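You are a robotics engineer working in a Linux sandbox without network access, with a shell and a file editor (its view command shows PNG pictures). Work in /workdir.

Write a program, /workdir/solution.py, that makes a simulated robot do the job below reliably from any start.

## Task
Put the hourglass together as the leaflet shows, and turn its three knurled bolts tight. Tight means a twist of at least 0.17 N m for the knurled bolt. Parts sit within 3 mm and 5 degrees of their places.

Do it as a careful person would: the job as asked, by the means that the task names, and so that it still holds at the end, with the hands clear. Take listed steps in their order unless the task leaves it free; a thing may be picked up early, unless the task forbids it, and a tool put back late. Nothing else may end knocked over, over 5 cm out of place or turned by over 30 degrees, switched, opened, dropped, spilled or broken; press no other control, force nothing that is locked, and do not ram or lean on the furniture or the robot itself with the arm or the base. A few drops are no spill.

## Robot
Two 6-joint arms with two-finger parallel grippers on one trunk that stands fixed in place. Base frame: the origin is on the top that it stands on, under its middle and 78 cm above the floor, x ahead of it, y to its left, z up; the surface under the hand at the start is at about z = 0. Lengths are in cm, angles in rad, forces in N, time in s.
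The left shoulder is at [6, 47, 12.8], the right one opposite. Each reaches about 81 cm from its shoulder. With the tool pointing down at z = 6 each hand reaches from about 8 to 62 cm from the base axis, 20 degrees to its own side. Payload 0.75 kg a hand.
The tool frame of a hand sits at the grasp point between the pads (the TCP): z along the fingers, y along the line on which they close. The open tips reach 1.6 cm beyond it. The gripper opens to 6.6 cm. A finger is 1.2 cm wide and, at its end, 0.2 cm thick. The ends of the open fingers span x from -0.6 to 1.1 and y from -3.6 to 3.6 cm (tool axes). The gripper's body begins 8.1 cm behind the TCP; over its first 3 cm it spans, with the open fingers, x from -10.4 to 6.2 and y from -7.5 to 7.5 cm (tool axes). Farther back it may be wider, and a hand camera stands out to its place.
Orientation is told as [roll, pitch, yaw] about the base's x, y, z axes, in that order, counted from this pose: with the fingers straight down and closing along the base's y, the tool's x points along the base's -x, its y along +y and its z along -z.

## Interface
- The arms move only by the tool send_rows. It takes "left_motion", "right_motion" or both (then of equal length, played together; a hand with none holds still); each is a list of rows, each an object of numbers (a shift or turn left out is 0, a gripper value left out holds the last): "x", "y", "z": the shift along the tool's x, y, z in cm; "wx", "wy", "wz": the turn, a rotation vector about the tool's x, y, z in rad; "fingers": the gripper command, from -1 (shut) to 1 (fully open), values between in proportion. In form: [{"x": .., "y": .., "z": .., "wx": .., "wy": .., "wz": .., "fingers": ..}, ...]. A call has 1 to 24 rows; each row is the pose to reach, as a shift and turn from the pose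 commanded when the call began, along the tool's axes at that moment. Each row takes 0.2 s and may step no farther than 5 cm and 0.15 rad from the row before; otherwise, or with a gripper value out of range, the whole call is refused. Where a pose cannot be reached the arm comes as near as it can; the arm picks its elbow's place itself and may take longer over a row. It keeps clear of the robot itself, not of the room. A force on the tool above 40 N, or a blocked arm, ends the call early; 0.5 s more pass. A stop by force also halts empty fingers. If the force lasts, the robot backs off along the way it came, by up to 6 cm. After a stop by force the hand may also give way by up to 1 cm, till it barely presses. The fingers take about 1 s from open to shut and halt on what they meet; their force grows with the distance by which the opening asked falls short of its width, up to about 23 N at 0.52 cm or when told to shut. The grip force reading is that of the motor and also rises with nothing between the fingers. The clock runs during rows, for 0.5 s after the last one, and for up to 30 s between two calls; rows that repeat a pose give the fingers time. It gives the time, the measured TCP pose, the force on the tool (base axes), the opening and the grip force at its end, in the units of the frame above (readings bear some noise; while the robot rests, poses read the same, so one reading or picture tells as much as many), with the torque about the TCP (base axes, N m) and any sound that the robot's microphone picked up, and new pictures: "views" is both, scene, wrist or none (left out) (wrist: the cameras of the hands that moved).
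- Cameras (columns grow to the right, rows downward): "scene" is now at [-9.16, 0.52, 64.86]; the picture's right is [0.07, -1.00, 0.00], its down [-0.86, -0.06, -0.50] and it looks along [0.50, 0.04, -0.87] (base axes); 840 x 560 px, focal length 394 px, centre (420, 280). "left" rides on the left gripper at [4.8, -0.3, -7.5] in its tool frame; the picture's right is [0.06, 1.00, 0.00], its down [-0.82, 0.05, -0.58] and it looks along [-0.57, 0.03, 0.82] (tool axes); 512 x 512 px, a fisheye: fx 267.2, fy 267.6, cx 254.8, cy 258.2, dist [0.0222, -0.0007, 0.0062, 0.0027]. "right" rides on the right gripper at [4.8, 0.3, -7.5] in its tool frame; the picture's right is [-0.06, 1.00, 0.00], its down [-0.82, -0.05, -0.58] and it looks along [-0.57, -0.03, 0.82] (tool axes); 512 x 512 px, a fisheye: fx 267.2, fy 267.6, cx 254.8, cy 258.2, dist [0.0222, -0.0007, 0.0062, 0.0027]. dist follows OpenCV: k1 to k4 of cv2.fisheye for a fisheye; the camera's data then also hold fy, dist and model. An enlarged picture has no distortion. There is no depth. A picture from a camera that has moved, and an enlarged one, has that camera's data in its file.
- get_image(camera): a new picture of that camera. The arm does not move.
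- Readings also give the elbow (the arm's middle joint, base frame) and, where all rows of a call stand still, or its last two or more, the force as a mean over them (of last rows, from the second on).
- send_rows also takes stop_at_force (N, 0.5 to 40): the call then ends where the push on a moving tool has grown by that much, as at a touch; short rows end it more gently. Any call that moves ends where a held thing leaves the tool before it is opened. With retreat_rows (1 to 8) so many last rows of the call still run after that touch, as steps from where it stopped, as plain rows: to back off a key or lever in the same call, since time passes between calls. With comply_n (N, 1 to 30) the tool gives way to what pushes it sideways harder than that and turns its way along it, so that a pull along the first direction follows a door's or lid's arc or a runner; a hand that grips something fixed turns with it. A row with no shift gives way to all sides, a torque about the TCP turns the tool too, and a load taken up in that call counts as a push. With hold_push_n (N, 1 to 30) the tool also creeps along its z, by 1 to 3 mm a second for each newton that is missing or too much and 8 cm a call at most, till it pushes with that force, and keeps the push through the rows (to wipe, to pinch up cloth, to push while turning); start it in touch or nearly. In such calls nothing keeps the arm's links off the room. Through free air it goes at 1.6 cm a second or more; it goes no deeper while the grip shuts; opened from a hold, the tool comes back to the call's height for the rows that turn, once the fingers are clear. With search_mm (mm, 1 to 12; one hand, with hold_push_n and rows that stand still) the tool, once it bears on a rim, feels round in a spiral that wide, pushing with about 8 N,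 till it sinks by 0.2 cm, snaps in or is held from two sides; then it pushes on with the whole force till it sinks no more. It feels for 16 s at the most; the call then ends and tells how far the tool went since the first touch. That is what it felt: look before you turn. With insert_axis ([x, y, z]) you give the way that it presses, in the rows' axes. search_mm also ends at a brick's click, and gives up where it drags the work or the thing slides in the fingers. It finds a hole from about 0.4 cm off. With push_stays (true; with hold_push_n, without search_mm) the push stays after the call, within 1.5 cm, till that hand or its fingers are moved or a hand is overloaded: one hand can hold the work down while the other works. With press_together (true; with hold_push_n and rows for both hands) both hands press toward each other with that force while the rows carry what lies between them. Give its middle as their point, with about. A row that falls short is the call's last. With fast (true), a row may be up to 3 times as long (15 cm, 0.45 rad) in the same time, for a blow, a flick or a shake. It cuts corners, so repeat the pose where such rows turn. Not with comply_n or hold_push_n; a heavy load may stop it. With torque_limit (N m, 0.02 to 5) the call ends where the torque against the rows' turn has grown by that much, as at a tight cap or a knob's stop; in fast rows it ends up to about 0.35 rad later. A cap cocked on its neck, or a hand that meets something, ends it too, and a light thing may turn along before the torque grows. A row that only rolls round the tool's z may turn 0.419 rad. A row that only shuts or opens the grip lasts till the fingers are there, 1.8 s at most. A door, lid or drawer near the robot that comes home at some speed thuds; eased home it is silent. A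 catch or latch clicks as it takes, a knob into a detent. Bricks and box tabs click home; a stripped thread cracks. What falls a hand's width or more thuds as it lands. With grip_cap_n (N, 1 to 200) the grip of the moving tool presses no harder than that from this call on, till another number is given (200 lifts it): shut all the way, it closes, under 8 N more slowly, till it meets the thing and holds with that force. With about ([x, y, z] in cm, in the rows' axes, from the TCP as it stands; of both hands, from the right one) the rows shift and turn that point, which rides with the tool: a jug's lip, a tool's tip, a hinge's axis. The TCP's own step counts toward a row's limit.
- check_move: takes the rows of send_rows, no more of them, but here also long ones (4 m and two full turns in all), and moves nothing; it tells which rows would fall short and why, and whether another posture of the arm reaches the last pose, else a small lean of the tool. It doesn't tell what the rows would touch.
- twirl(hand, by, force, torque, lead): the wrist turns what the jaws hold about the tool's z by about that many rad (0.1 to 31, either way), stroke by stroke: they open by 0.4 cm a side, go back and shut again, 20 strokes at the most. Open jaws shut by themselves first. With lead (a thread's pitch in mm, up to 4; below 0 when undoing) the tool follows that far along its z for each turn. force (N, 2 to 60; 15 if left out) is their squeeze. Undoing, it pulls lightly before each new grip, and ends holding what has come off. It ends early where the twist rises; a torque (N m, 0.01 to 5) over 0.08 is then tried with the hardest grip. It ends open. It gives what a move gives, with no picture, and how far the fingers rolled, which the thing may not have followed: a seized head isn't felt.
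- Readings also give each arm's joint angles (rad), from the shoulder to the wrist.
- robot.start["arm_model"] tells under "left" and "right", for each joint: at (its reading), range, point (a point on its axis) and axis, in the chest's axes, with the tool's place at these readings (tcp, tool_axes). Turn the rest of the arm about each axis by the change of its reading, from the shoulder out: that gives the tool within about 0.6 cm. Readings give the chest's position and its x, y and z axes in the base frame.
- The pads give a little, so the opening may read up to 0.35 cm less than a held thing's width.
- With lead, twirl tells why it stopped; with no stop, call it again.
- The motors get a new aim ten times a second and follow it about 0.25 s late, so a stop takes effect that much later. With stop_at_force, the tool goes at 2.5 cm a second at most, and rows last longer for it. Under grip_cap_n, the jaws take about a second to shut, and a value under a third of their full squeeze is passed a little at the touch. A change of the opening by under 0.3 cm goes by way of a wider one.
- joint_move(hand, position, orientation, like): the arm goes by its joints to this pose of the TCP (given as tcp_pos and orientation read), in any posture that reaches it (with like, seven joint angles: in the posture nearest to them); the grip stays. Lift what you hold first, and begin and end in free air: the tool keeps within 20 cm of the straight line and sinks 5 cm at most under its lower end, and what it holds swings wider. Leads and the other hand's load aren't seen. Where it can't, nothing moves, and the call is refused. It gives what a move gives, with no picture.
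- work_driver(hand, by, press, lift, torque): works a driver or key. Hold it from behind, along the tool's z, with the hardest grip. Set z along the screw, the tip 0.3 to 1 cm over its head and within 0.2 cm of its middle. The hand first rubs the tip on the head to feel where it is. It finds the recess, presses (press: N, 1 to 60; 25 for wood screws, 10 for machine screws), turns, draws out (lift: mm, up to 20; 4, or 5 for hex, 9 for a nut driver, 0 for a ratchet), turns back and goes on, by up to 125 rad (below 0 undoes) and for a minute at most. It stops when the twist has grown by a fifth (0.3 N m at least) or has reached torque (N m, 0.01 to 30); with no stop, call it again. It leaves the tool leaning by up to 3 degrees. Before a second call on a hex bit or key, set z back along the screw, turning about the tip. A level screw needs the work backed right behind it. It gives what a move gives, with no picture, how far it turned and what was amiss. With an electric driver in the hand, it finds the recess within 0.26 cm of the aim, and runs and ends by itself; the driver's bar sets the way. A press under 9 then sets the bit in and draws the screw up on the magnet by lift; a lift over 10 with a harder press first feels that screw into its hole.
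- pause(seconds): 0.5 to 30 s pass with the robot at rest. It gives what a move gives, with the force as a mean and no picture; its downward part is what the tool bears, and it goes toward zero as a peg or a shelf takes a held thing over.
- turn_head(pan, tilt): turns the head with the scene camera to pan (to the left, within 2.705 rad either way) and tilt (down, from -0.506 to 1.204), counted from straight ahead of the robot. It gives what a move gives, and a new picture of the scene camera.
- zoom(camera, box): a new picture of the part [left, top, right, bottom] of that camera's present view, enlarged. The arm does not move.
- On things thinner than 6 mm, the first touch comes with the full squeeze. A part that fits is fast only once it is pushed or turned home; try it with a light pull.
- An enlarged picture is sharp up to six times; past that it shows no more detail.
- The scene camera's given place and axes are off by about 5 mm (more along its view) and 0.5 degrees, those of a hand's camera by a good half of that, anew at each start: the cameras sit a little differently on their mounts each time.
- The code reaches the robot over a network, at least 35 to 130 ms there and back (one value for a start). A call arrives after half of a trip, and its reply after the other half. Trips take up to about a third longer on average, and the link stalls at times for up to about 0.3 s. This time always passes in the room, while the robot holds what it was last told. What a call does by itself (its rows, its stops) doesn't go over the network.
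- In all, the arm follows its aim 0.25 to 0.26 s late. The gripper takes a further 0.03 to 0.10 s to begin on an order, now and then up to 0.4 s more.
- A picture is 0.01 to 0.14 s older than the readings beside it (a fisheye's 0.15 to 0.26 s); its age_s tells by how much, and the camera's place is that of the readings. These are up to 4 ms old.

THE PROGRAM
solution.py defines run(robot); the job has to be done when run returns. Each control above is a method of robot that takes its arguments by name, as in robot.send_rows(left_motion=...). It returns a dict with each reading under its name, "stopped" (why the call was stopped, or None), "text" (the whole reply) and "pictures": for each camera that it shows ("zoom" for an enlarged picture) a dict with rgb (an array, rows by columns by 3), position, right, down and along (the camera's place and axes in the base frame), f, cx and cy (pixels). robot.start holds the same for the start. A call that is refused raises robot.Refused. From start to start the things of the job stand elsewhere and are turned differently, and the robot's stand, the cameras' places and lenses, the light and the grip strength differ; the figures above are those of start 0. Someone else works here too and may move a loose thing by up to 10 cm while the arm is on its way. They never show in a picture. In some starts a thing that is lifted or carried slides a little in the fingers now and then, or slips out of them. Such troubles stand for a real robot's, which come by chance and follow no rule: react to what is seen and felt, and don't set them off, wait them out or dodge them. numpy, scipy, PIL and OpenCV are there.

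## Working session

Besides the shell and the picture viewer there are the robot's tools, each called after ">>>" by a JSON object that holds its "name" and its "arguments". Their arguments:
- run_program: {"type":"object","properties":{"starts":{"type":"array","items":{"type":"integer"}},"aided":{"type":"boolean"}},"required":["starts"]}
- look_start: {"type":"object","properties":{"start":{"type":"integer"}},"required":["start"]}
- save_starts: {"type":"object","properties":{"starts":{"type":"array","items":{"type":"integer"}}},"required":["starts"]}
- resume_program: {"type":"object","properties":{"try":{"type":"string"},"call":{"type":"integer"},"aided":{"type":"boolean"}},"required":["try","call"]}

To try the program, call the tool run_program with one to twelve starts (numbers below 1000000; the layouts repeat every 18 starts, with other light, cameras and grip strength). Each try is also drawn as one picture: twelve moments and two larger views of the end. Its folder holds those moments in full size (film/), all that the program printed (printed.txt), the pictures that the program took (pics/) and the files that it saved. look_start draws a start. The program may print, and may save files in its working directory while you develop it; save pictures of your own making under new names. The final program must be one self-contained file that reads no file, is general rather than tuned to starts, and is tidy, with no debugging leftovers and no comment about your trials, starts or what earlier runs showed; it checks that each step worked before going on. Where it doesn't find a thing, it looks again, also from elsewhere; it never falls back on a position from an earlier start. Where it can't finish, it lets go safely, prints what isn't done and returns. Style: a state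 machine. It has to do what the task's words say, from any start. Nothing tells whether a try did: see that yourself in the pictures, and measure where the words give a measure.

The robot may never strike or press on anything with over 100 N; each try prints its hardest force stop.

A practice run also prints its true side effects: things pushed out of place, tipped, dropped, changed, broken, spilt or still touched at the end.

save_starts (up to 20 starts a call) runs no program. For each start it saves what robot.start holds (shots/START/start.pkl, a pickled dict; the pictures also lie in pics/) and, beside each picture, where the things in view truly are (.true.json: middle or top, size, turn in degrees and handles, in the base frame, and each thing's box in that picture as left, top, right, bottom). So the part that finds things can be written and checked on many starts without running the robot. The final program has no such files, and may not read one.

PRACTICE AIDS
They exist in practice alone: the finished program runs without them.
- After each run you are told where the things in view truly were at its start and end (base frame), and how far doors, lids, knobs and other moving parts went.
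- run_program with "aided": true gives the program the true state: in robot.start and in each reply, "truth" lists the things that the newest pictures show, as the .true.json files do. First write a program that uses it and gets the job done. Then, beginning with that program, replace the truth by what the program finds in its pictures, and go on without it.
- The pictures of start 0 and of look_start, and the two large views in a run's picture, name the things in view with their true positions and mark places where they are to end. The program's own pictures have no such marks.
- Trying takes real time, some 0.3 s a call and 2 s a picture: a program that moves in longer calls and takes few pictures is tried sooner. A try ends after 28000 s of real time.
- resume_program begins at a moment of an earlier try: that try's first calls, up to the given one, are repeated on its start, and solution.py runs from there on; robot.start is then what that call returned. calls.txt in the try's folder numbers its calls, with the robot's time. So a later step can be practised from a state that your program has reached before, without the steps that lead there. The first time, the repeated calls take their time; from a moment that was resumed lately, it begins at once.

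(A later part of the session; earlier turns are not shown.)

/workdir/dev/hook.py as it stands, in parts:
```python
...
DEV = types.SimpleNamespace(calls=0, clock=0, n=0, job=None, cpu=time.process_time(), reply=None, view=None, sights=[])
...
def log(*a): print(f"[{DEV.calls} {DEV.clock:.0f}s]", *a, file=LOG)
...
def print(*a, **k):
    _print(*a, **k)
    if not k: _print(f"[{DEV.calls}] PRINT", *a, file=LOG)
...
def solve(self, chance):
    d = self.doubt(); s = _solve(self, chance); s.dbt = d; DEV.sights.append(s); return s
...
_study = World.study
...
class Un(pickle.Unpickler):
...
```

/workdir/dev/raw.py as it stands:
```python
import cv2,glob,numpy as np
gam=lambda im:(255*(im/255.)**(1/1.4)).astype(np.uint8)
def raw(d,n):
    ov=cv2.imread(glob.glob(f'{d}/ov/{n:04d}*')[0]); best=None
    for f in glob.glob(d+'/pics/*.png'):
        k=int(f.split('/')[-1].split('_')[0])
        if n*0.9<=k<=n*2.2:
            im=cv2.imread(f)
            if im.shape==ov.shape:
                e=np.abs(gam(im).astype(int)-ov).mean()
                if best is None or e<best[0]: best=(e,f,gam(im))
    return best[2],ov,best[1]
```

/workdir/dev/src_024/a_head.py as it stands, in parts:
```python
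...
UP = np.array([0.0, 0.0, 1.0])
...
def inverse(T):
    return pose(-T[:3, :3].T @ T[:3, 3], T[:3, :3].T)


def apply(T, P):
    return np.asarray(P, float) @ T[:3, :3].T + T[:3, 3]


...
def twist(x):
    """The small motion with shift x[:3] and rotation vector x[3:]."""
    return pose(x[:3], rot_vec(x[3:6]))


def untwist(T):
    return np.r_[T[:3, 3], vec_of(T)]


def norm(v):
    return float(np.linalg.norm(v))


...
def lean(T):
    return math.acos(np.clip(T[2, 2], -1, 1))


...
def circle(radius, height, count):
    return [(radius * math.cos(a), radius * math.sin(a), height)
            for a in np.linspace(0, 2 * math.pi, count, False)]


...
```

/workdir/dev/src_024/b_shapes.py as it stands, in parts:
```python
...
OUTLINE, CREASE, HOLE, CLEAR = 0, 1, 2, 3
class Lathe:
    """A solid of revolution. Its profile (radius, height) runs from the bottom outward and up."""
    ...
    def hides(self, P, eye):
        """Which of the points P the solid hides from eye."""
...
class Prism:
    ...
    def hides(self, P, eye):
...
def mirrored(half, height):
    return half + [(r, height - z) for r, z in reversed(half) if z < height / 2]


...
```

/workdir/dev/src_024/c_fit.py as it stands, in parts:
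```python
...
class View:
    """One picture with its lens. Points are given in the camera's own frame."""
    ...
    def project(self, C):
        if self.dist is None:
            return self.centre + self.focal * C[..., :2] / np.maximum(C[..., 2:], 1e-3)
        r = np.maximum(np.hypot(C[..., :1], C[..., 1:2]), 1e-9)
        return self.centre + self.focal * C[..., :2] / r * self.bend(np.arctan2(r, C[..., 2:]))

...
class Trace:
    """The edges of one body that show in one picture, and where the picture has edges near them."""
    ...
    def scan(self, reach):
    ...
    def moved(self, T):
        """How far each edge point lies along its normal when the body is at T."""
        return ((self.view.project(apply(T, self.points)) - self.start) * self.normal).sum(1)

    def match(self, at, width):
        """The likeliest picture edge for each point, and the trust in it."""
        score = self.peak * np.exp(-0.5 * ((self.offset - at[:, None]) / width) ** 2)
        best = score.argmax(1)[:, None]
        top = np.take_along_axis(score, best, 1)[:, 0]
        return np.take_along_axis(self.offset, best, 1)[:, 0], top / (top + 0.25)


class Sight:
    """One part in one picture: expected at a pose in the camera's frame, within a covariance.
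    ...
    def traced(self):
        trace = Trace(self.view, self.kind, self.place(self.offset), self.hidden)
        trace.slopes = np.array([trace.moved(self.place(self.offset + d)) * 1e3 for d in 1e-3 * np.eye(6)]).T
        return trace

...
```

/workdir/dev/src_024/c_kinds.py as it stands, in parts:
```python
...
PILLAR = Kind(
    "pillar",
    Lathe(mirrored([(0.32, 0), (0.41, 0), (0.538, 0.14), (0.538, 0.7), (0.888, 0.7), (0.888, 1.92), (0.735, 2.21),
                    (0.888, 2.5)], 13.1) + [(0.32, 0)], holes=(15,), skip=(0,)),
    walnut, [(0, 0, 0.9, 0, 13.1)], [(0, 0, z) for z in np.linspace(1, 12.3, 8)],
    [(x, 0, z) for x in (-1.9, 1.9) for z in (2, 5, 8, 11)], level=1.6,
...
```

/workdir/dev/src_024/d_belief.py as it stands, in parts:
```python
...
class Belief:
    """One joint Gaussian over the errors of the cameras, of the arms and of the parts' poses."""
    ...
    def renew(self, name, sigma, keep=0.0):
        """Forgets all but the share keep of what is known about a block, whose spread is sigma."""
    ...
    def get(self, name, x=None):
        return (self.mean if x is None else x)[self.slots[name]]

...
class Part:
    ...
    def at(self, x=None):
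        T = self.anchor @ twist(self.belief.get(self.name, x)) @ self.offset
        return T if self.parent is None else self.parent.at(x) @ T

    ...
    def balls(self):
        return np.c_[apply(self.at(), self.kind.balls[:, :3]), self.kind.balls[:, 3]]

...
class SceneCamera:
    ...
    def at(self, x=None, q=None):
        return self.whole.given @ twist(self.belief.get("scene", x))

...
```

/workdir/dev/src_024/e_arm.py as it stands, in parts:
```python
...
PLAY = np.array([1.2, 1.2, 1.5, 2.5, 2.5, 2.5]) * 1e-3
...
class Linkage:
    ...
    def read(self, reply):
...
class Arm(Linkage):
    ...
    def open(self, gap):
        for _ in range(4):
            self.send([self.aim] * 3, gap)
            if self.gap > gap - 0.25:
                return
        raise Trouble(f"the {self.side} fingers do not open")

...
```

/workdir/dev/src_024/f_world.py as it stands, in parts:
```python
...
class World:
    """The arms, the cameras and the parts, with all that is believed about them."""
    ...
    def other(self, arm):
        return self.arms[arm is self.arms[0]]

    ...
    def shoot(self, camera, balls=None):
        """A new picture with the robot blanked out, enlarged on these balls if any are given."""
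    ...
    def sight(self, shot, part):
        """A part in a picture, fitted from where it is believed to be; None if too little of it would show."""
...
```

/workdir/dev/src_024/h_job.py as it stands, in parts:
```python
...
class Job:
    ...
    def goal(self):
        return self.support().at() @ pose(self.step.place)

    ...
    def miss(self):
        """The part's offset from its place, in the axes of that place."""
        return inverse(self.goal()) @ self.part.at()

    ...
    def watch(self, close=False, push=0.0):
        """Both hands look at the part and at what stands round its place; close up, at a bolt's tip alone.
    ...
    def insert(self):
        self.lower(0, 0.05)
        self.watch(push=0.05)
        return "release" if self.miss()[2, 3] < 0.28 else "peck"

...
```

View /tmp/a.png

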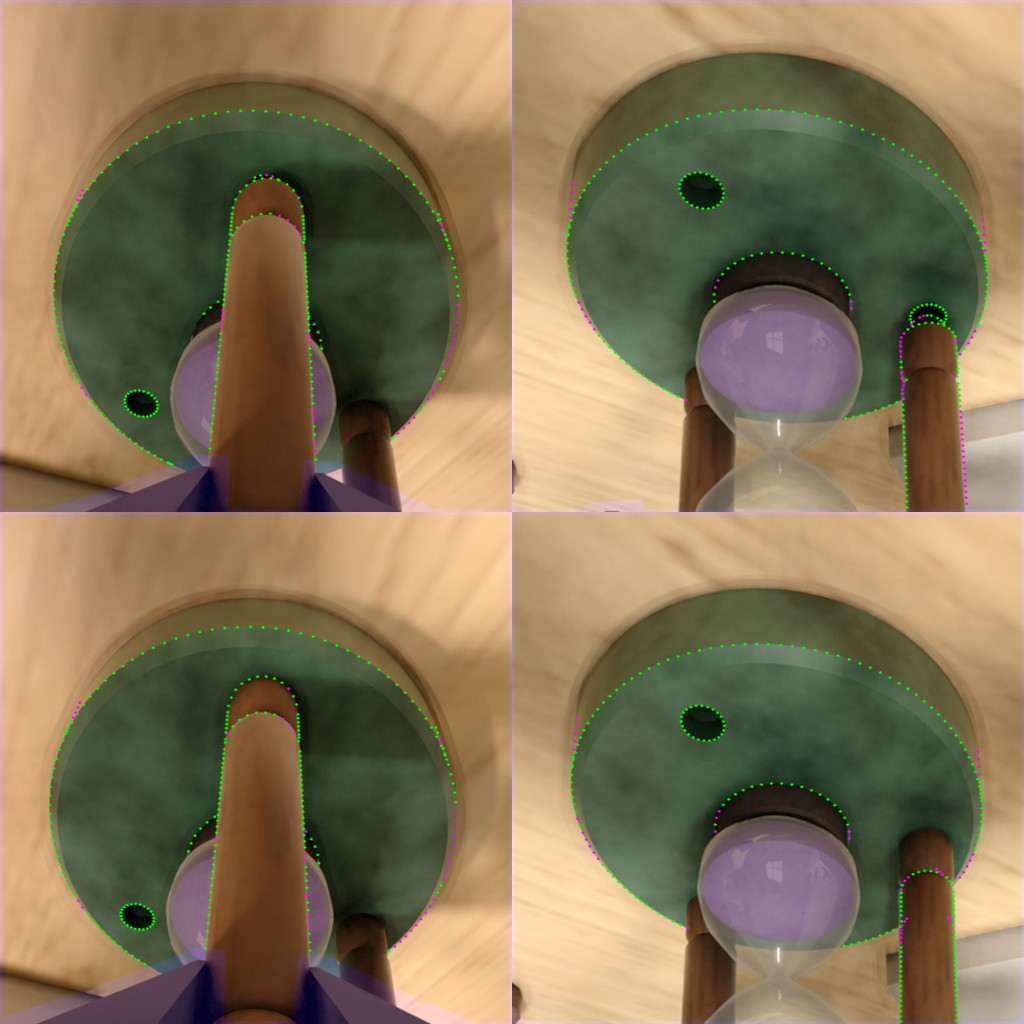

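```bash
cd /workdir; cat dev/t_glass.py; cat dev/dv.py | head -60; cat dev/ed.py; cat dev/build.py
```

```text
"""bundle fit of the glass profile on the two zoom pictures before each align checkpoint"""
import sys,glob,os,re,json,pickle
os.makedirs('/tmp/w',exist_ok=True)
src=''.join(open(f).read() for f in sorted(glob.glob('/workdir/src/*.py')))
src+='\nSTATE_NAMES=[]\nRESUME=None\n'+open('/workdir/dev/hook.py').read()
os.chdir('/tmp/w'); exec(src); sys.path.insert(0,'/workdir/dev'); from raw import raw
class R: 
    class Refused(Exception): pass
DEV.robot=R(); data=[]
for d in sorted(glob.glob('/workdir/runs/02[23]_start*')):
    for f in sorted(glob.glob(d+'/ck/*_align.pkl')+glob.glob(d+'/ck/*_release.pkl')):
        job,n=Un(open(f,'rb')).load()
        if job.index!=1: continue
        w=job.world; pair=[]
        for k,arm in ((n-1,job.arm),(n,w.other(job.arm))):
            p=raw(d,k)[2]; j=json.load(open(p[:-3]+'json')); j['rgb']=cv2.imread(p)[...,::-1].copy()
            class L:
                def call(s,name,**kw): return {'pictures':{'zoom':j}}
            w.link=L(); shot=w.shoot(arm.camera,w.base.balls())
            pair.append((shot.view,inverse(arm.camera.at()),[(p.kind.screen,p.at()) for p in w.parts if p.known and p is not job.part]))
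        data.append((f,job.part.at(),pair))
pickle.dump([(f,T,[(v.__getstate__(),b,[(s is not None and i,X) for i,(s,X) in enumerate(bl)]) for v,b,bl in pair]) for f,T,pair in data[:0]],open('/tmp/g.pkl','wb'))
_print(len(data),'pairs')
W=np.array([(0, 0), (1.1, 0), (1.2, 0.1), (1.2, 1.1), (1.6, 1.1), (2.42, 1.9), (2.5, 2.6),(2.3, 3.4), (1.6, 4.4), (0.3, 5.6)])
S=np.array([(0, 0.2), (1.07, 0.2), (1.07, 1.2), (1.6, 1.2), (2.25, 1.8), (2.35, 2.5), (0, 3.7)])
x0=np.r_[W.ravel(),S.ravel()]; x=x0.copy(); nW=len(W)
def shape(x):
    w=x[:2*nW].reshape(-1,2); s=x[2*nW:].reshape(-1,2).copy(); s[0,1]=s[1,1]
    return Vessel(Lathe(mirrored([tuple(p) for p in w],11.2)),Lathe([tuple(p) for p in s])),w,s
sig=np.full(len(x),0.08); sig[[0,1,3,2*nW,2*nW+1,2*nW-1,len(x)-2]]=1e-5; sig[[4,6]]=0.01; sig[[7,9]]=0.02
poses=[T for _,T,_ in data]
for it,width in enumerate((4,3,3,3,2.5,2.5,2,2,2,1.6,1.6,1.6,1.3,1.3,1.3,1.1,1.1,1.1,1.1)):
    GLASS.shape,w,s=shape(x); H=np.diag(1/sig**2); g=(x0-x)/sig**2; keep=[]; sup=[]
    for k,(f,_,pair) in enumerate(data):
        Js=[];rs=[];ws=[]
        for c,(view,back,bl) in enumerate(pair):
            T=back@poses[k]; blk=[(sh,inverse(back@X)) for sh,X in bl]
            def hid(C):
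                h=np.zeros(len(C),bool)
                for sh,b in blk: h|=sh.hides(apply(b,C),b[:3,3])
                return h
            t=Trace(view,GLASS,T,hid)
            if t.count<20: continue
            t.scan(2.5*width); tg,tr=t.match(np.zeros(t.count),width); sup.append((c,np.mean((tr>0.4)&(np.abs(tg)<1.3*max(1,.0012*view.focal[0])))))
            Jp=np.array([t.moved(T@twist(d))*1e3 for d in 1e-3*np.eye(6)]).T
            P=t.points; r=np.hypot(P[:,0],P[:,1]); out=np.c_[P[:,:2]/np.maximum(r,1e-6)[:,None],0*r]
            dn=lambda D:((view.project(apply(T,P+1e-3*D))-t.start)*t.normal).sum(1)*1e3
            dr,dz=dn(out),dn(UP+0*P); Jx=np.zeros((t.count,len(x)))
            for i in range(t.count):
                prof,o=(w,0) if t.sort[i]==CLEAR else (s,2*nW); z,sg=(11.2-P[i,2],-1) if P[i,2]>5.6 else (P[i,2],1)
                a,e=prof[:-1],np.diff(prof,axis=0); u=np.clip((((r[i],z)-a)*e).sum(1)/(e*e).sum(1),0,1); j=np.linalg.norm(a+u[:,None]*e-(r[i],z),axis=1).argmin()
                for jj,ww in ((j,1-u[j]),(j+1,u[j])): Jx[i,o+2*jj]+=ww*dr[i]; Jx[i,o+2*jj+1]+=ww*dz[i]*sg
            sc=max(0.5*width,0.5); Js.append(np.c_[Jp,Jx]); rs.append(tg); ws.append(tr/(1+(tg/sc)**2)/(3*sc)**2)
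        Jm,rr,ww=np.vstack(Js),np.concatenate(rs),np.concatenate(ws); A=Jm.T@(Jm*ww[:,None]); b=Jm.T@(ww*rr)
        A[:6,:6]+=np.diag(1/np.array([.3,.3,.3,.05,.05,.001])**2); Ai=np.linalg.inv(A[:6,:6])
        H+=A[6:,6:]-A[6:,:6]@Ai@A[:6,6:]; g+=b[6:]-A[6:,:6]@Ai@b[:6]; keep.append((Ai,A[:6,6:],b[:6]))
    dx=np.linalg.solve(H,g)*(it>0); x+=dx
    for k,(Ai,B,b) in enumerate(keep): poses[k]=poses[k]@twist(Ai@(b-B@dx))
    sup=np.array(sup); _print(it,'support holder %.3f watcher %.3f'%(sup[sup[:,0]==0,1].mean(),sup[sup[:,0]==1,1].mean()))
_,w,s=shape(x); _print([tuple(p) for p in w.round(2).tolist()]); _print([tuple(p) for p in s.round(2).tolist()])
_print(np.sqrt(np.diag(np.linalg.inv(H))).round(2))
ims=[]
for k in (0,3,10,18,19,21):
    view,back,bl=data[k][2][0]; t=Trace(view,GLASS,back@poses[k],lambda C:np.zeros(len(C),bool)); t.scan(4); tg,tr=t.match(np.zeros(t.count),1.5)
    im=(255*(view.rgb/255.)**(1/1.4)).astype(np.uint8)
    for u,a,b in zip(t.start,tg,tr): cv2.circle(im,tuple(int(c) for c in np.round(u*16)),10,(0,255,0) if b>.4 and abs(a)<1.3 else (255,0,0),-1,cv2.LINE_AA,4)
    ims.append(im[...,::-1])
cv2.imwrite('/tmp/a.png',np.vstack([np.hstack(ims[:3]),np.hstack(ims[3:])]))
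import sys,glob,pickle,os,time,json
sys.path.insert(0,'/workdir/dev'); from mont import mont
for f in sorted(glob.glob('/workdir/src/*.py')): exec(compile(open(f).read(),f,'exec'))
np.set_printoptions(precision=3,suppress=True,linewidth=170)
exec(open('/workdir/dev/draw.py').read())
def sub(f,a,b,n=1):
    s=open(f).read(); assert s.count(a)>=1,(f,a); assert n!=1 or s.count(a)==1,(f,a,s.count(a)); open(f,'w').write(s.replace(a,b))
def between(f,a,b,new):
    s=open(f).read(); i=s.index(a); j=s.index(b,i+1); open(f,'w').write(s[:i]+new+s[j:])
A,B,C,K,D,E,F,G,J=['/workdir/src/'+n+'.py' for n in 'a_head b_shapes c_fit c_kinds d_belief e_arm f_world g_plan h_job'.split()]
"""build.py final | dev [checkpoint [experiment.py]]"""
import glob,sys,re,os
src=''.join(open(f).read() for f in sorted(glob.glob('/workdir/src/*.py'))).rstrip()+'\n'
if sys.argv[1]=='dev':
    job=open('/workdir/src/h_job.py').read()
    names=sorted(set(re.findall(r'"([a-z_]+)"',job))&set(re.findall(r'def (\w+)\(self\)',job)))
    ck=os.path.abspath(glob.glob(sys.argv[2])[0]) if len(sys.argv)>2 and sys.argv[2]!='-' else None
    src+=f'\nSTATE_NAMES = {names!r}\nRESUME = {ck!r}\n'+open('/workdir/dev/hook.py').read()
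    if len(sys.argv)>3: src+=open(sys.argv[3]).read()
    print(ck)
compile(src,'solution.py','exec'); open('/workdir/solution.py','w').write(src)
```

```bash
cd /workdir; python3 - <<'E'
import glob,json
for f in sorted(glob.glob('shots/*/pics/*scene*.true.json'))[:6]:
    d=json.load(open(f)); th=d if isinstance(d,list) else d.get('things')
    print(f,[(t['name'],t.get('size')) for t in th if 'pillar' in t['name'] or 'ring' in t['name']][:4])
E
grep -h "pillar.*JOLT" runs/024_start*/log.txt | wc -l; grep -h "see . pillar" runs/024_start*/log.txt | wc -l; for k in "cork ring" "sand glass" "top plate" "knurled bolt" "base"; do echo "$k" $(grep -h "see . $k.*JOLT" runs/024_start*/log.txt | wc -l) $(grep -h "see . $k" runs/024_start*/log.txt | wc -l); done
```

```text
shots/0/pics/000_scene.true.json [('dark cork ring', [4.2, 4.2, 1.7]), ('dark cork ring', [4.2, 4.2, 1.7]), ('walnut pillar', [1.8, 1.8, 13.1]), ('walnut pillar', [1.8, 1.8, 13.1])]
shots/1/pics/000_scene.true.json [('dark cork ring', [4.2, 4.2, 1.7]), ('dark cork ring', [4.2, 4.2, 1.7]), ('walnut pillar', [1.8, 1.8, 13.1]), ('walnut pillar', [1.8, 1.8, 13.1])]
shots/10/pics/000_scene.true.json [('dark cork ring', [4.2, 4.2, 1.7]), ('dark cork ring', [4.2, 4.2, 1.7]), ('walnut pillar', [1.8, 1.8, 13.1]), ('walnut pillar', [1.8, 1.8, 13.1])]
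shots/11/pics/000_scene.true.json [('dark cork ring', [4.2, 4.2, 1.7]), ('dark cork ring', [4.2, 4.2, 1.7]), ('walnut pillar', [1.8, 1.8, 13.1]), ('walnut pillar', [1.8, 1.8, 13.1])]
shots/12/pics/000_scene.true.json [('dark cork ring', [4.2, 4.2, 1.7]), ('dark cork ring', [4.2, 4.2, 1.7]), ('walnut pillar', [1.8, 1.8, 13.1]), ('walnut pillar', [1.8, 1.8, 13.1])]
shots/13/pics/000_scene.true.json [('dark cork ring', [4.2, 4.2, 1.7]), ('dark cork ring', [4.2, 4.2, 1.7]), ('walnut pillar', [1.8, 1.8, 13.1]), ('walnut pillar', [1.8, 1.8, 13.1])]
160
4886
cork ring 7 899
sand glass 1 613
top plate 41 1446
knurled bolt 77 1769
base 16 2512
```

```bash
cd /workdir; cat > /tmp/v.py <<'E'
import sys; sys.path.insert(0,'/workdir/dev')
from raw import raw
import cv2,numpy as np
a,_,_=raw('/workdir/runs/024_start22',223); b,_,_=raw('/workdir/runs/024_start22',214); c,_,_=raw('/workdir/runs/024_start22',222)
A=cv2.resize(a[280:512,350:500],None,fx=4,fy=4,interpolation=cv2.INTER_CUBIC)
C=cv2.resize(c[150:382,190:340],None,fx=4,fy=4,interpolation=cv2.INTER_CUBIC)
cv2.imwrite('/tmp/a.png',np.hstack([A,C]))
E
python3 /tmp/v.py
```

```text
(no output)
```

View /tmp/a.png

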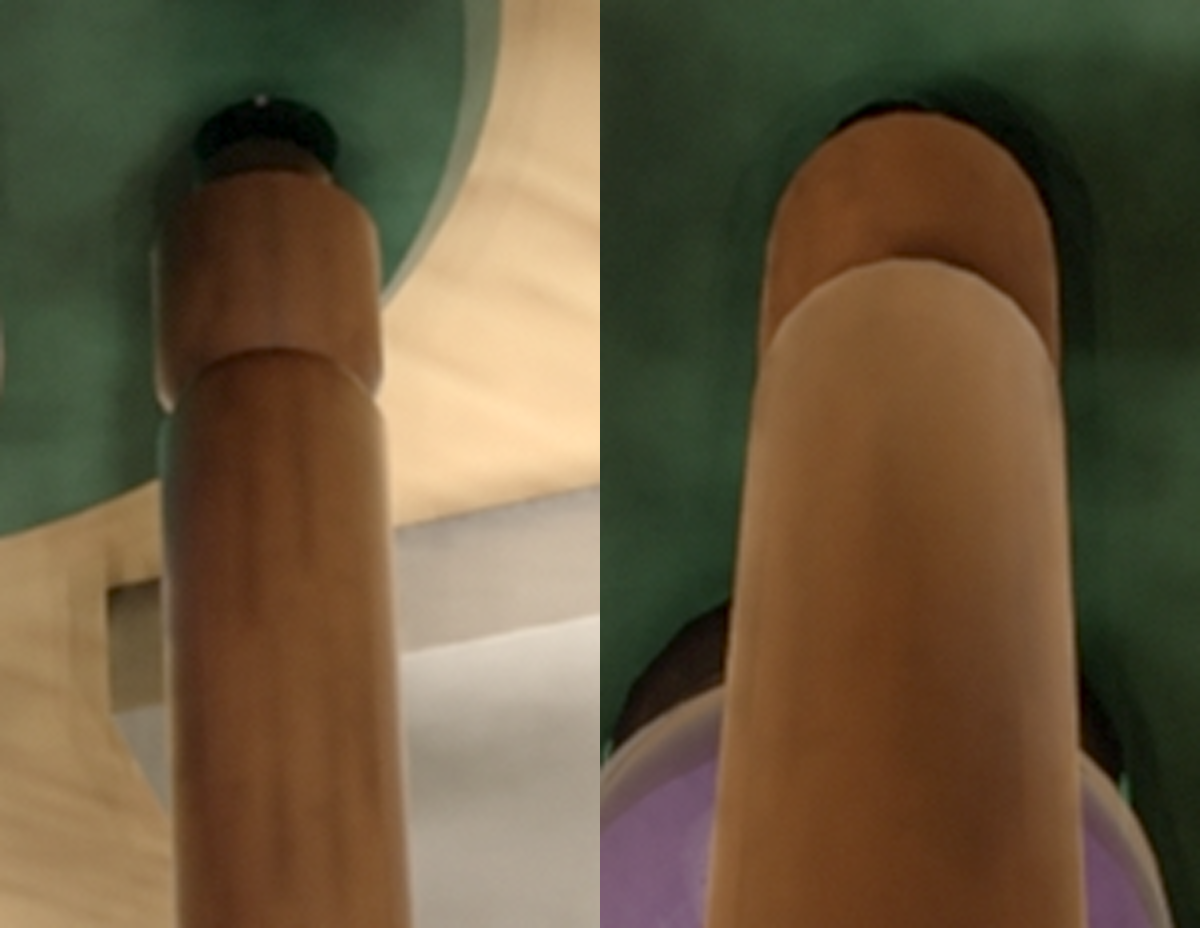

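```bash
cd /workdir; ls runs/024_start22 runs/024_start22/ck | head -60; sed -n 225,231p runs/024_start22/calls.txt | cut -c1-600; ls runs/024_start22/pics | sed -n 1,12p; cat runs/024_start22/pics/0*zoom.json | head -c 900; du -sh runs; df -h /workdir | tail -1
```

```text
runs/024_start22:
calls.txt
ck
film
film.png
log.txt
ov
pics
printed.txt
solution.py

runs/024_start22/ck:
0029_choose.pkl
0029_survey.pkl
0036_grip.pkl
0038_carry.pkl
0045_align.pkl
0063_release.pkl
0067_choose.pkl
0080_grip.pkl
0082_carry.pkl
0089_align.pkl
0109_release.pkl
0113_choose.pkl
0123_grip.pkl
0125_carry.pkl
0133_align.pkl
0149_release.pkl
0153_choose.pkl
0162_grip.pkl
0164_carry.pkl
0171_align.pkl
0189_release.pkl
0193_choose.pkl
0206_grip.pkl
0208_carry.pkl
0214_align.pkl
0316_release.pkl
0318_recover.pkl
0348_choose.pkl
0348_survey.pkl
0355_grip.pkl
0361_carry.pkl
0363_recover.pkl
0378_carry.pkl
0378_choose.pkl
0378_survey.pkl
0384_align.pkl
0440_recover.pkl
0444_recover.pkl
0461_choose.pkl
0461_recover.pkl
0461_survey.pkl
0475_choose.pkl
0475_recover.pkl
0475_survey.pkl
0489_choose.pkl
0489_survey.pkl
225 352.8 s send_rows
226 354.2 s send_rows
227 355.6 s send_rows
228 355.7 s zoom
229 356.1 s zoom
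230 359.4 s send_rows
231 359.5 s zoom
000_left.json
000_left.png
000_right.json
000_right.png
000_scene.json
000_scene.png
003_scene.json
003_scene.png
004_scene.json
004_scene.png
005_zoom.json
005_zoom.png
{"position": [-9.19, -0.0, 64.82], "right": [0.0, -1.0, 0.0], "down": [-0.8684, 0.0, -0.4959], "along": [0.4959, 0.0, -0.8684], "f": 2528.2, "cx": 324.0, "cy": 295.0, "age_s": 0.03}{"position": [24.41, 3.02, 13.22], "right": [0.8846, 0.4647, 0.0398], "down": [0.258, -0.5587, 0.7883], "along": [0.3886, -0.687, -0.6141], "f": 302.6, "cx": 253.0, "cy": 477.0, "age_s": 0.205}{"position": [-1.07, -14.09, 9.51], "right": [-0.2665, 0.9614, 0.0677], "down": [-0.1021, -0.0979, 0.9899], "along": [0.9585, 0.2569, 0.1242], "f": 962.7, "cx": 237.7, "cy": 668.4, "age_s": 0.219}{"position": [24.61, 3.23, 11.94], "right": [0.8859, 0.462, 0.0407], "down": [0.2573, -0.5625, 0.7857], "along": [0.386, -0.6856, -0.6173], "f": 270.8, "cx": 266.5, "cy": 448.8, "age_s": 0.184}{"position": [-1.05, -14.14, 9.46], "right": [-0.267, 0.9614, 0.0657], "down": [-0.1027, -0.0962, 0.99], "along": [0.9582, 0.2576, 0.124413G	runs
/dev/vda        252G   14G   68G  18% /
```

```bash
cd /workdir; for f in runs/024_start*/log.txt; do s=${f#runs/024_start}; s=${s%/log.txt}; [ $s = 22 ] && continue; awk -v s=$s '/STATE/{st=$4} /JOLT/{print s, st, $0}' $f; done | sed 's/  see//; s/True //' | awk '{gsub(/ +/," "); print}' | cut -c1-150 | python3 -c "
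import sys,re,collections
import numpy as np
rows=[]
for l in sys.stdin:
    m=re.match(r'(\d+) (\w+) \[(\d+) \d+s\] (\w) (.+?) \d: (False )?n (\d+) sup ([\d.]+) sur ([\d.]+) dbt ([\d.]+) off \[(.*?)\] \[(.*?)\] JOLT from ([\d.]+)',l)
    if not m: print('??',l); continue
    s,st,c,cam,kind,fl,n,sup,sur,dbt,a,b,fr=m.groups()
    a=np.array(a.split(),float); b=np.array(b.split(),float)
    rows.append((kind,st,int(s),int(c),cam,int(n),float(fr),float(sup),np.linalg.norm(a),np.linalg.norm(b),fl))
cnt=collections.Counter((r[0],r[1]) for r in rows); print(cnt)
for r in sorted(rows):
    if r[8]>0.35 or r[9]>0.05: print(*r[:8],'%.2f %.3f'%r[8:10],r[10] or '')
"
```

```text
Counter({('pillar', 'insert'): 18, ('knurled bolt', 'spin'): 18, ('knurled bolt', 'tighten'): 17, ('pillar', 'carry'): 14, ('pillar', 'centre'): 14, ('pillar', 'spin'): 14, ('pillar', 'tighten'): 14, ('top plate', 'centre'): 12, ('knurled bolt', 'survey'): 12, ('knurled bolt', 'reach_head'): 11, ('pillar', 'reach_head'): 11, ('pillar', 'enter'): 9, ('knurled bolt', 'inspect'): 8, ('pillar', 'survey'): 8, ('top plate', 'enter'): 7, ('pillar', 'release'): 7, ('pillar', 'feed'): 7, ('top plate', 'feed'): 7, ('pillar', 'peck'): 6, ('knurled bolt', 'judge'): 6, ('pillar', 'judge'): 6, ('pillar', 'align'): 5, ('top plate', 'release'): 5, ('top plate', 'insert'): 3, ('cork ring', 'centre'): 3, ('top plate', 'align'): 2, ('base', 'align'): 2, ('base', 'centre'): 2, ('knurled bolt', 'release'): 2, ('base', 'judge'): 2, ('top plate', 'spin'): 2, ('base', 'release'): 2, ('knurled bolt', 'enter'): 2, ('cork ring', 'enter'): 2, ('top plate', 'peck'): 1, ('base', 'peck'): 1, ('top plate', 'inspect'): 1, ('sand glass', 'insert'): 1, ('top plate', 'tighten'): 1, ('knurled bolt', 'feed'): 1, ('pillar', 'inspect'): 1, ('base',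 'carry'): 1, ('base', 'tighten'): 1, ('cork ring', 'survey'): 1, ('cork ring', 'peck'): 1})
base align 29 431 r 49 0.71 0.78 0.14 0.051 
base carry 33 350 r 47 0.84 0.87 0.14 0.065 
base centre 23 357 r 185 0.08 0.75 0.25 0.054 
base judge 23 773 r 54 0.3 0.67 0.85 0.104 
base judge 32 563 l 115 0.19 0.49 1.51 0.236 
base tighten 33 822 r 116 0.4 0.8 0.36 0.005 
cork ring enter 35 63 r 88 0.45 0.79 0.14 0.057 
cork ring survey 35 29 l 109 0.69 0.98 0.36 0.003 
pillar carry 35 728 l 162 0.1 0.56 0.85 0.110 
pillar carry 35 735 r 68 0.03 0.96 0.35 0.084 
pillar centre 23 276 r 76 0.53 0.78 0.57 0.086 
pillar enter 23 261 r 78 0.51 0.69 0.83 0.129 
pillar enter 23 283 l 82 0.47 0.94 0.75 0.091 
pillar enter 34 197 r 91 0.5 0.74 0.37 0.026 
pillar feed 29 407 l 111 0.08 0.74 0.35 0.053 
pillar feed 35 890 l 95 0.1 0.77 0.33 0.050 
pillar insert 23 341 r 72 0.4 0.7 0.75 0.111 
pillar insert 29 315 r 67 0.2 0.76 0.52 0.050 
pillar insert 34 201 l 73 0.26 0.89 0.37 0.041 
pillar peck 23 263 l 98 0.48 0.62 0.75 0.111 
pillar peck 23 264 r 72 0.05 0.74 0.50 0.105 
pillar peck 23 291 l 77 0.11 0.65 0.44 0.085 
pillar release 29 319 r 67 0.69 0.85 0.62 0.058 
pillar release 35 894 l 97 0.12 0.81 0.32 0.052 
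pillar survey 33 29 l 129 0.4 0.67 0.51 0.014 
pillar survey 34 33 l 191 0.4 0.71 0.61 0.005 
pillar survey 35 29 l 141 0.24 0.91 0.52 0.008 
pillar survey 35 29 l 203 0.07 0.87 0.57 0.023 
top plate enter 18 531 r 65 0.1 0.51 0.43 0.050 
top plate enter 25 370 l 152 0.65 0.85 0.41 0.017 
top plate feed 23 594 l 153 0.2 0.55 0.34 0.071 
top plate feed 29 406 r 182 0.22 0.69 0.38 0.071 
top plate feed 35 889 r 180 0.23 0.56 0.31 0.084 
top plate insert 25 372 r 66 0.41 0.58 0.53 0.013 
top plate insert 25 373 l 152 0.1 0.85 0.56 0.016 
top plate peck 18 539 l 141 0.17 0.69 0.20 0.051 
top plate release 35 893 r 152 0.2 0.66 0.38 0.068 
top plate spin 23 957 r 81 0.45 0.83 0.53 0.076 
top plate spin 34 647 r 59 0.41 0.59 0.36 0.029 
```

```bash
cd /workdir; python3 - <<'E'
import glob,os
d='runs/024_start22'
calls=[l.split() for l in open(d+'/calls.txt')]
pc=[(int(c[0]),c[3]) for c in calls if len(c)>3 and c[3] in('zoom','get_image','turn_head')]
pics=sorted((int(os.path.basename(f).split('_')[0]),os.path.basename(f)) for f in glob.glob(d+'/pics/*.png'))
print(len(pc),len(pics)); print(pc[:12],pics[3:15]); print(pc[-3:],pics[-3:])
E
```

```text
183 186
[(3, 'turn_head'), (4, 'get_image'), (5, 'zoom'), (7, 'get_image'), (9, 'get_image'), (11, 'get_image'), (14, 'get_image'), (16, 'get_image'), (19, 'get_image'), (21, 'get_image'), (24, 'get_image'), (26, 'get_image')] [(3, '003_scene.png'), (4, '004_scene.png'), (5, '005_zoom.png'), (7, '007_left.png'), (10, '010_left.png'), (13, '013_left.png'), (17, '017_left.png'), (20, '020_left.png'), (24, '024_right.png'), (26, '026_right.png'), (30, '030_right.png'), (33, '033_right.png')]
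[(484, 'get_image'), (486, 'get_image'), (488, 'get_image')] [(526, '526_right.png'), (528, '528_right.png'), (530, '530_right.png')]
```

```bash
cd /workdir; cat > dev/pairs.py <<'E'
"""loads checkpoints (align, release) with the two pictures taken just before them"""
import sys,glob,os,re,json,pickle
os.makedirs('/tmp/w',exist_ok=True)
src=''.join(open(f).read() for f in sorted(glob.glob(os.environ.get('SRC','/workdir/src')+'/*.py')))
src+='\nSTATE_NAMES=[]\nRESUME=None\n'+open('/workdir/dev/hook.py').read()
os.chdir('/tmp/w'); exec(src); World.study=_study; Sight.solve=_solve; Belief.absorb=_absorb; print=_print
class R:
    class Refused(Exception): pass
DEV.robot=R(); _maps={}
def picture(d,n):
    if d not in _maps:
        pc=[int(c[0]) for c in map(str.split,open(d+'/calls.txt')) if len(c)>3 and c[3] in('zoom','get_image','turn_head')]
        pics=sorted(glob.glob(d+'/pics/*.png'),key=lambda f:int(os.path.basename(f).split('_')[0]))[3:]
        _maps[d]=dict(zip(pc,pics))
    p=_maps[d][n]; j=json.load(open(p[:-3]+'json')); j['rgb']=cv2.imread(p)[...,::-1].copy(); return j
def reshoot(w,d,n,camera):
    j=picture(d,n)
    class L:
        def call(s,name,**kw): return {'pictures':{'zoom':j,camera.name:j}}
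    w.link=L(); return w.shoot(camera,None if j.get('dist') else w.base.balls())
def pairs(runs,steps,states=('align','release')):
    for d in sorted(sum((glob.glob('/workdir/runs/'+r) for r in runs),[])):
        idx={int(m[1]):int(m[2]) for m in re.finditer(r'\[(\d+) \d+s\] STATE (?:align|release) step (\d+)',open(d+'/log.txt').read())}
        for f in sorted(sum((glob.glob(d+f'/ck/*_{s}.pkl') for s in states),[])):
            if idx[int(os.path.basename(f)[:4])] not in steps: continue
            job,n=Un(open(f,'rb')).load(); w=job.world
            try: yield f[14:],job,[reshoot(w,d,k,arm.camera) for k,arm in ((n-1,job.arm),(n,w.other(job.arm)))]
            except KeyError: pass
def paint(view,t,tol=1.3):
    im=(255*(view.rgb/255.)**(1/1.4)).astype(np.uint8)
    if t.count:
        t.scan(4); tg,tr=t.match(np.zeros(t.count),1.5)
        for u,a,b in zip(t.start,tg,tr): cv2.circle(im,tuple(int(c) for c in np.round(u*16)),10,(0,255,0) if b>.4 and abs(a)<tol else (255,0,0),-1,cv2.LINE_AA,4)
    return im[...,::-1]
E
cat > dev/t_pillar.py <<'E'
"""bundle fit of the pillar profile, with a swell per picture"""
exec(open('/workdir/dev/pairs.py').read())
data=[]
for f,job,shots in pairs(['023_start*','024_start*'],(3,4,5)):
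    w=job.world
    data.append((f,job.part.at(),[(s.view,inverse(s.camera.at()),[(p.kind.screen,p.at()) for p in w.parts if p.known and p is not job.part]) for s in shots]))
print(len(data))
W=np.array([(0.32, 0), (0.41, 0), (0.538, 0.14), (0.538, 0.7), (0.888, 0.7), (0.888, 1.92), (0.735, 2.21),(0.888, 2.5)])
x0=W.ravel(); x=x0.copy()
def shape(x):
    w=x.reshape(-1,2).copy(); w[3,1]=w[4,1]; return Lathe(mirrored([tuple(p) for p in w],13.1)+[tuple(w[0])],holes=(15,),skip=(0,)),w
sig=np.full(len(x),0.06); sig[[0,1,2,3,7]]=1e-5; sig[9]=1e-5
poses=[T for _,T,_ in data]; SW=float(sys.argv[1]); sw=np.zeros((len(data),2))
for it,width in enumerate((3,3,2.5,2.5,2,2,1.6,1.6,1.3,1.3)):
    PILLAR.shape,w=shape(x); H=np.diag(1/sig**2); g=(x0-x)/sig**2; keep=[]; sup=[]
    for k,(f,_,pair) in enumerate(data):
        Js=[];rs=[];ws=[]
        for c,(view,back,bl) in enumerate(pair):
            T=back@poses[k]; blk=[(sh,inverse(back@X)) for sh,X in bl]
            def hid(C):
                h=np.zeros(len(C),bool)
                for sh,b in blk: h|=sh.hides(apply(b,C),b[:3,3])
                return h
            t=Trace(view,PILLAR,T,hid)
            if t.count<20: continue
            Js_=np.zeros((t.count,2)); Js_[:,c]=t.sort==OUTLINE; at=Js_@sw[k]
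            t.scan(2.5*width+2); tg,tr=t.match(at,width); tg=tg-at; sup.append((c,np.mean((tr>0.4)&(np.abs(tg)<1.3*max(1,.0012*view.focal[0])))))
            Jp=np.array([t.moved(T@twist(d))*1e3 for d in 1e-3*np.eye(6)]).T
            P=t.points; r=np.hypot(P[:,0],P[:,1]); out=np.c_[P[:,:2]/np.maximum(r,1e-6)[:,None],0*r]
            dn=lambda D:((view.project(apply(T,P+1e-3*D))-t.start)*t.normal).sum(1)*1e3
            dr,dz=dn(out),dn(UP+0*P); Jx=np.zeros((t.count,len(x)))
            for i in range(t.count):
                z,sg=(13.1-P[i,2],-1) if P[i,2]>6.55 else (P[i,2],1)
                if z>w[-1,1]+1e-3: Jx[i,-2]+=dr[i]; continue
                a,e=w[:-1],np.diff(w,axis=0); u=np.clip((((r[i],z)-a)*e).sum(1)/(e*e).sum(1),0,1); j=np.linalg.norm(a+u[:,None]*e-(r[i],z),axis=1).argmin()
                for jj,ww in ((j,1-u[j]),(j+1,u[j])): Jx[i,2*jj]+=ww*dr[i]; Jx[i,2*jj+1]+=ww*dz[i]*sg
            sc=max(0.5*width,0.5); Js.append(np.c_[Jp,Js_,Jx]); rs.append(tg); ws.append(tr/(1+(tg/sc)**2)/(3*sc)**2)
        Jm,rr,ww=np.vstack(Js),np.concatenate(rs),np.concatenate(ws); A=Jm.T@(Jm*ww[:,None]); b=Jm.T@(ww*rr)
        A[:8,:8]+=np.diag(1/np.array([.3,.3,.3,.05,.05,.001,SW,SW])**2); b[6:8]-=sw[k]/SW**2; Ai=np.linalg.inv(A[:8,:8])
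        H+=A[8:,8:]-A[8:,:8]@Ai@A[:8,8:]; g+=b[8:]-A[8:,:8]@Ai@b[:8]; keep.append((Ai,A[:8,8:],b[:8]))
    dx=np.linalg.solve(H,g)*(it>0); x+=dx
    for k,(Ai,B,b) in enumerate(keep): d=Ai@(b-B@dx); poses[k]=poses[k]@twist(d[:6]); sw[k]+=d[6:]
    sup=np.array(sup); print(it,'support holder %.3f watcher %.3f'%(sup[sup[:,0]==0,1].mean(),sup[sup[:,0]==1,1].mean()),sw.mean(0),sw.std(0))
print([tuple(p) for p in shape(x)[1].round(3).tolist()]); print(np.sqrt(np.diag(np.linalg.inv(H))).round(3))
print(np.percentile([untwist(inverse(d[1])@p)[:3] for d,p in zip(data,poses)],(5,25,50,75,95),axis=0))
print([(d[0][:12],s.round(1).tolist(),int(d[2][0][0].focal[0]),int(d[2][1][0].focal[0])) for d,s in zip(data,sw)][::6])
E
(time python3 dev/t_pillar.py 0.001 > /tmp/p0.txt 2>&1 &) ; time python3 dev/t_pillar.py 1.0; sleep 5; cat /tmp/p0.txt | head -20 | cut -c1-250
```

```text
126
0 support holder 0.792 watcher 0.914 [ 0.007 -0.162] [0.127 0.098]
1 support holder 0.824 watcher 0.936 [ 0.085 -0.1  ] [0.178 0.122]
2 support holder 0.844 watcher 0.950 [ 0.098 -0.11 ] [0.207 0.137]
3 support holder 0.848 watcher 0.952 [ 0.101 -0.115] [0.211 0.141]
4 support holder 0.849 watcher 0.953 [ 0.118 -0.12 ] [0.234 0.153]
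5 support holder 0.861 watcher 0.954 [ 0.118 -0.122] [0.238 0.156]
6 support holder 0.852 watcher 0.952 [ 0.135 -0.121] [0.256 0.164]
7 support holder 0.857 watcher 0.952 [ 0.137 -0.123] [0.26  0.165]
8 support holder 0.842 watcher 0.948 [ 0.153 -0.116] [0.276 0.17 ]
9 support holder 0.851 watcher 0.949 [ 0.156 -0.118] [0.279 0.171]
[(0.32, 0.0), (0.41, -0.0), (0.525, 0.098), (0.541, 0.7), (0.88, 0.7), (0.893, 1.872), (0.731, 2.222), (0.883, 2.512)]
[0.    0.    0.    0.    0.01  0.016 0.015 0.    0.003 0.    0.003 0.023 0.01  0.019 0.002 0.009]
[[-0.05  -0.068 -0.05 ]
 [-0.013 -0.011 -0.021]
 [ 0.001 -0.002 -0.011]
 [ 0.006  0.007  0.002]
 [ 0.037  0.061  0.031]]
[('023_start1/c', [-0.3, -0.1], 376, 769), ('023_start10/', [0.3, -0.2], 637, 803), ('023_start12/', [-0.5, -0.2], 383, 643), ('023_start13/', [0.2, -0.1], 490, 975), ('023_start3/c', [0.2, -0.1], 427, 1018), ('023_start4/c', [-0.0, -0.2], 388, 702), ('023_start6/c', [0.1, -0.2], 526, 1024), ('023_start8/c', [-0.1, -0.0], 380, 834), ('023_start9/c', [0.2, -0.0], 489, 1016), ('024_start18/', [-0.0, -0.1], 368, 900), ('024_start20/', [0.2, -0.2], 422, 1066), ('024_start22/', [-0.1, -0.2], 375, 674), ('024_start23/', [0.0, -0.1], 325, 967), ('024_start25/', [0.3, -0.1], 568, 838), ('024_start28/', [0.4, -0.1], 587, 823), ('024_start29/', [0.2, -0.4], 587, 1027), ('024_start31/', [0.0, -0.1], 423, 605), ('024_start32/', [0.0, -0.0], 492, 583), ('024_start33/', [0.0, 0.0], 331, 883), ('024_start34/', [-0.0, -0.1], 466, 909), ('024_start35/', [0.0, -0.0], 331, 890)]
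126
0 support holder 0.792 watcher 0.914 [ 0. -0.] [0. 0.]
1 support holder 0.812 watcher 0.924 [ 0. -0.] [0. 0.]
2 support holder 0.827 watcher 0.935 [ 0. -0.] [0. 0.]
3 support holder 0.830 watcher 0.938 [ 0. -0.] [0. 0.]
4 support holder 0.837 watcher 0.940 [ 0. -0.] [0. 0.]
5 support holder 0.835 watcher 0.940 [ 0. -0.] [0. 0.]
6 support holder 0.816 watcher 0.939 [ 0. -0.] [0. 0.]
7 support holder 0.822 watcher 0.939 [ 0. -0.] [0. 0.]
8 support holder 0.785 watcher 0.936 [ 0. -0.] [0. 0.]
9 support holder 0.787 watcher 0.933 [ 0. -0.] [0. 0.]
[(0.32, -0.0), (0.41, -0.0), (0.521, 0.096), (0.542, 0.7), (0.885, 0.7), (0.895, 1.862), (0.722, 2.224), (0.886, 2.501)]
[0.    0.    0.    0.    0.009 0.016 0.011 0.    0.002 0.    0.003 0.017 0.008 0.015 0.001 0.008]
[[-0.049 -0.068 -0.073]
 [-0.008 -0.007 -0.014]
 [-0.001 -0.001 -0.006]
 [ 0.005  0.01  -0.001]
 [ 0.035  0.08   0.032]]
[('023_start1/c', [-0.0, -0.0], 376, 769), ('023_start10/', [0.0, -0.0], 637, 803), ('023_start12/', [-0.0, -0.0], 383, 643), ('023_start13/', [0.0, -0.0], 490, 975), ('023_start3/c', [0.0, -0.0], 427, 1018), ('023_start4/c', [-0.0, -0.0], 388, 702),
real	0m40.180s
user	0m32.113s
sys	0m2.337s

real	0m41.781s
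user	0m32.479s
sys	0m2.283s
```

```bash
cd /workdir; cat > dev/replay.py <<'E'
"""passive replay of the watches between each align checkpoint and the release"""
exec(open('/workdir/dev/pairs.py').read())
def watches(d,n):
    """(call of the 2nd picture, state, old miss) after the align checkpoint n"""
    out=[]; st=None; on=False
    for l in open(d+'/log.txt'):
        m=re.match(r'\[(\d+) \d+s\] STATE (\w+)',l)
        if m:
            if int(m[1])==n and m[2]=='align': on=True
            elif on and m[2] in('release','recover','give_up'): return out,m[2]
            st=m[2]
        m=re.match(r'\[(\d+) \d+s\]   MISS \[(.*?)\] lean \[(.*?)\]',l)
        if m and on: out.append((int(m[1]),st,np.array(m[2].split()+m[3].split(),float)))
    return out,None
def set_arm(arm,j):
    T=View(j).given@inverse(arm.camera.mount); q=arm.solve(T,arm.q); moved=np.abs(q-arm.q).max()
    if moved>6e-4:
        arm.q=q; arm.belief.renew(arm.side+' play',PLAY,0.9*math.exp(-moved/0.3)*0.9)
def replay(f,each=None,upto=99):
    d=os.path.dirname(os.path.dirname(f)); job,n=Un(open(f,'rb')).load(); w=job.world; ws,end=watches(d,n); rows=[]
    for k,st,old in ws[:upto]:
        js={}
        for kk,arm in ((k-1,job.arm),(k,w.other(job.arm))): js[arm.side]=picture(d,kk); set_arm(arm,js[arm.side])
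        class L:
            def call(s,name,camera,**kw): return {'pictures':{'zoom':js[camera]}}
        w.link=L(); before=inverse(job.arm.at())@job.part.at(); DEV.k=k
        ok=job.watch(close=st in('centre','enter','peck'),push={'enter':.05,'peck':.05,'insert':.05,'feed':.2}.get(st,0))
        m=job.miss(); R=job.goal()[:3,:3]; D=inverse(before)@inverse(job.arm.at())@job.part.at()
        rows.append((k,st,old,np.r_[R@m[:3,3],(R@m[:3,2])[:2]],norm(D[:3,3]),lean(D),ok))
        if each: each(job,rows[-1])
    return job,rows,end
def aligns(runs,steps):
    for d in sorted(sum((glob.glob('/workdir/runs/'+r) for r in runs),[])):
        for m in re.finditer(r'\[(\d+) \d+s\] STATE align step (\d+)',open(d+'/log.txt').read()):
            if int(m[2]) in steps: yield d+'/ck/%04d_align.pkl'%int(m[1])
E
cat > /tmp/r1.py <<'E'
exec(open('/workdir/dev/replay.py').read())
ims=[]
def study(self,shot,part,*a,**k):
    f=self.sight(shot,part) if part.kind is PILLAR else None
    if f: ims.append(paint(shot.view,f[0].traced())); print('   firm',DEV.k,shot.camera.name,'sup %.2f'%f[0].support,f[0].offset.round(3))
    return _study(self,shot,part,*a,**k)
World.study=study
job,rows,end=replay('/workdir/runs/024_start22/ck/0214_align.pkl',upto=3)
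for r in rows: print(r)
cv2.imwrite('/tmp/a.png',np.vstack([np.hstack(ims[0::2]),np.hstack(ims[1::2])]))
E
python3 /tmp/r1.py
```

```text
   firm 218 left sup 0.62 [-0.008  0.006  0.006  0.002  0.     0.   ]
   firm 218 right sup 0.44 [ 0.023 -0.008 -0.009 -0.    -0.001 -0.   ]
   firm 223 left sup 0.79 [ 0.002 -0.012  0.005  0.012 -0.009  0.001]
   firm 223 right sup 0.55 [ 0.028 -0.019 -0.03   0.     0.001 -0.002]
   firm 229 left sup 0.72 [-0.021  0.016  0.011  0.002  0.004  0.001]
   firm 229 right sup 0.56 [ 0.019 -0.013 -0.015  0.     0.001 -0.   ]
(218, 'align', array([-0.05 ,  0.052,  1.641,  0.01 ,  0.018]), array([-0.074,  0.032,  1.672,  0.01 ,  0.019]), 0.07767684270855965, 0.02132126680501629, np.True_)
(223, 'centre', array([0.074, 0.011, 0.917, 0.003, 0.003]), array([0.072, 0.005, 0.929, 0.002, 0.002]), 0.09261499557262645, 0.01482693394573554, np.True_)
(229, 'enter', array([ 1.176,  1.004,  0.575, -0.07 , -0.099]), array([ 1.248,  1.065,  0.499, -0.077, -0.105]), 1.6961157355469898, 0.13211272196023421, np.True_)
```

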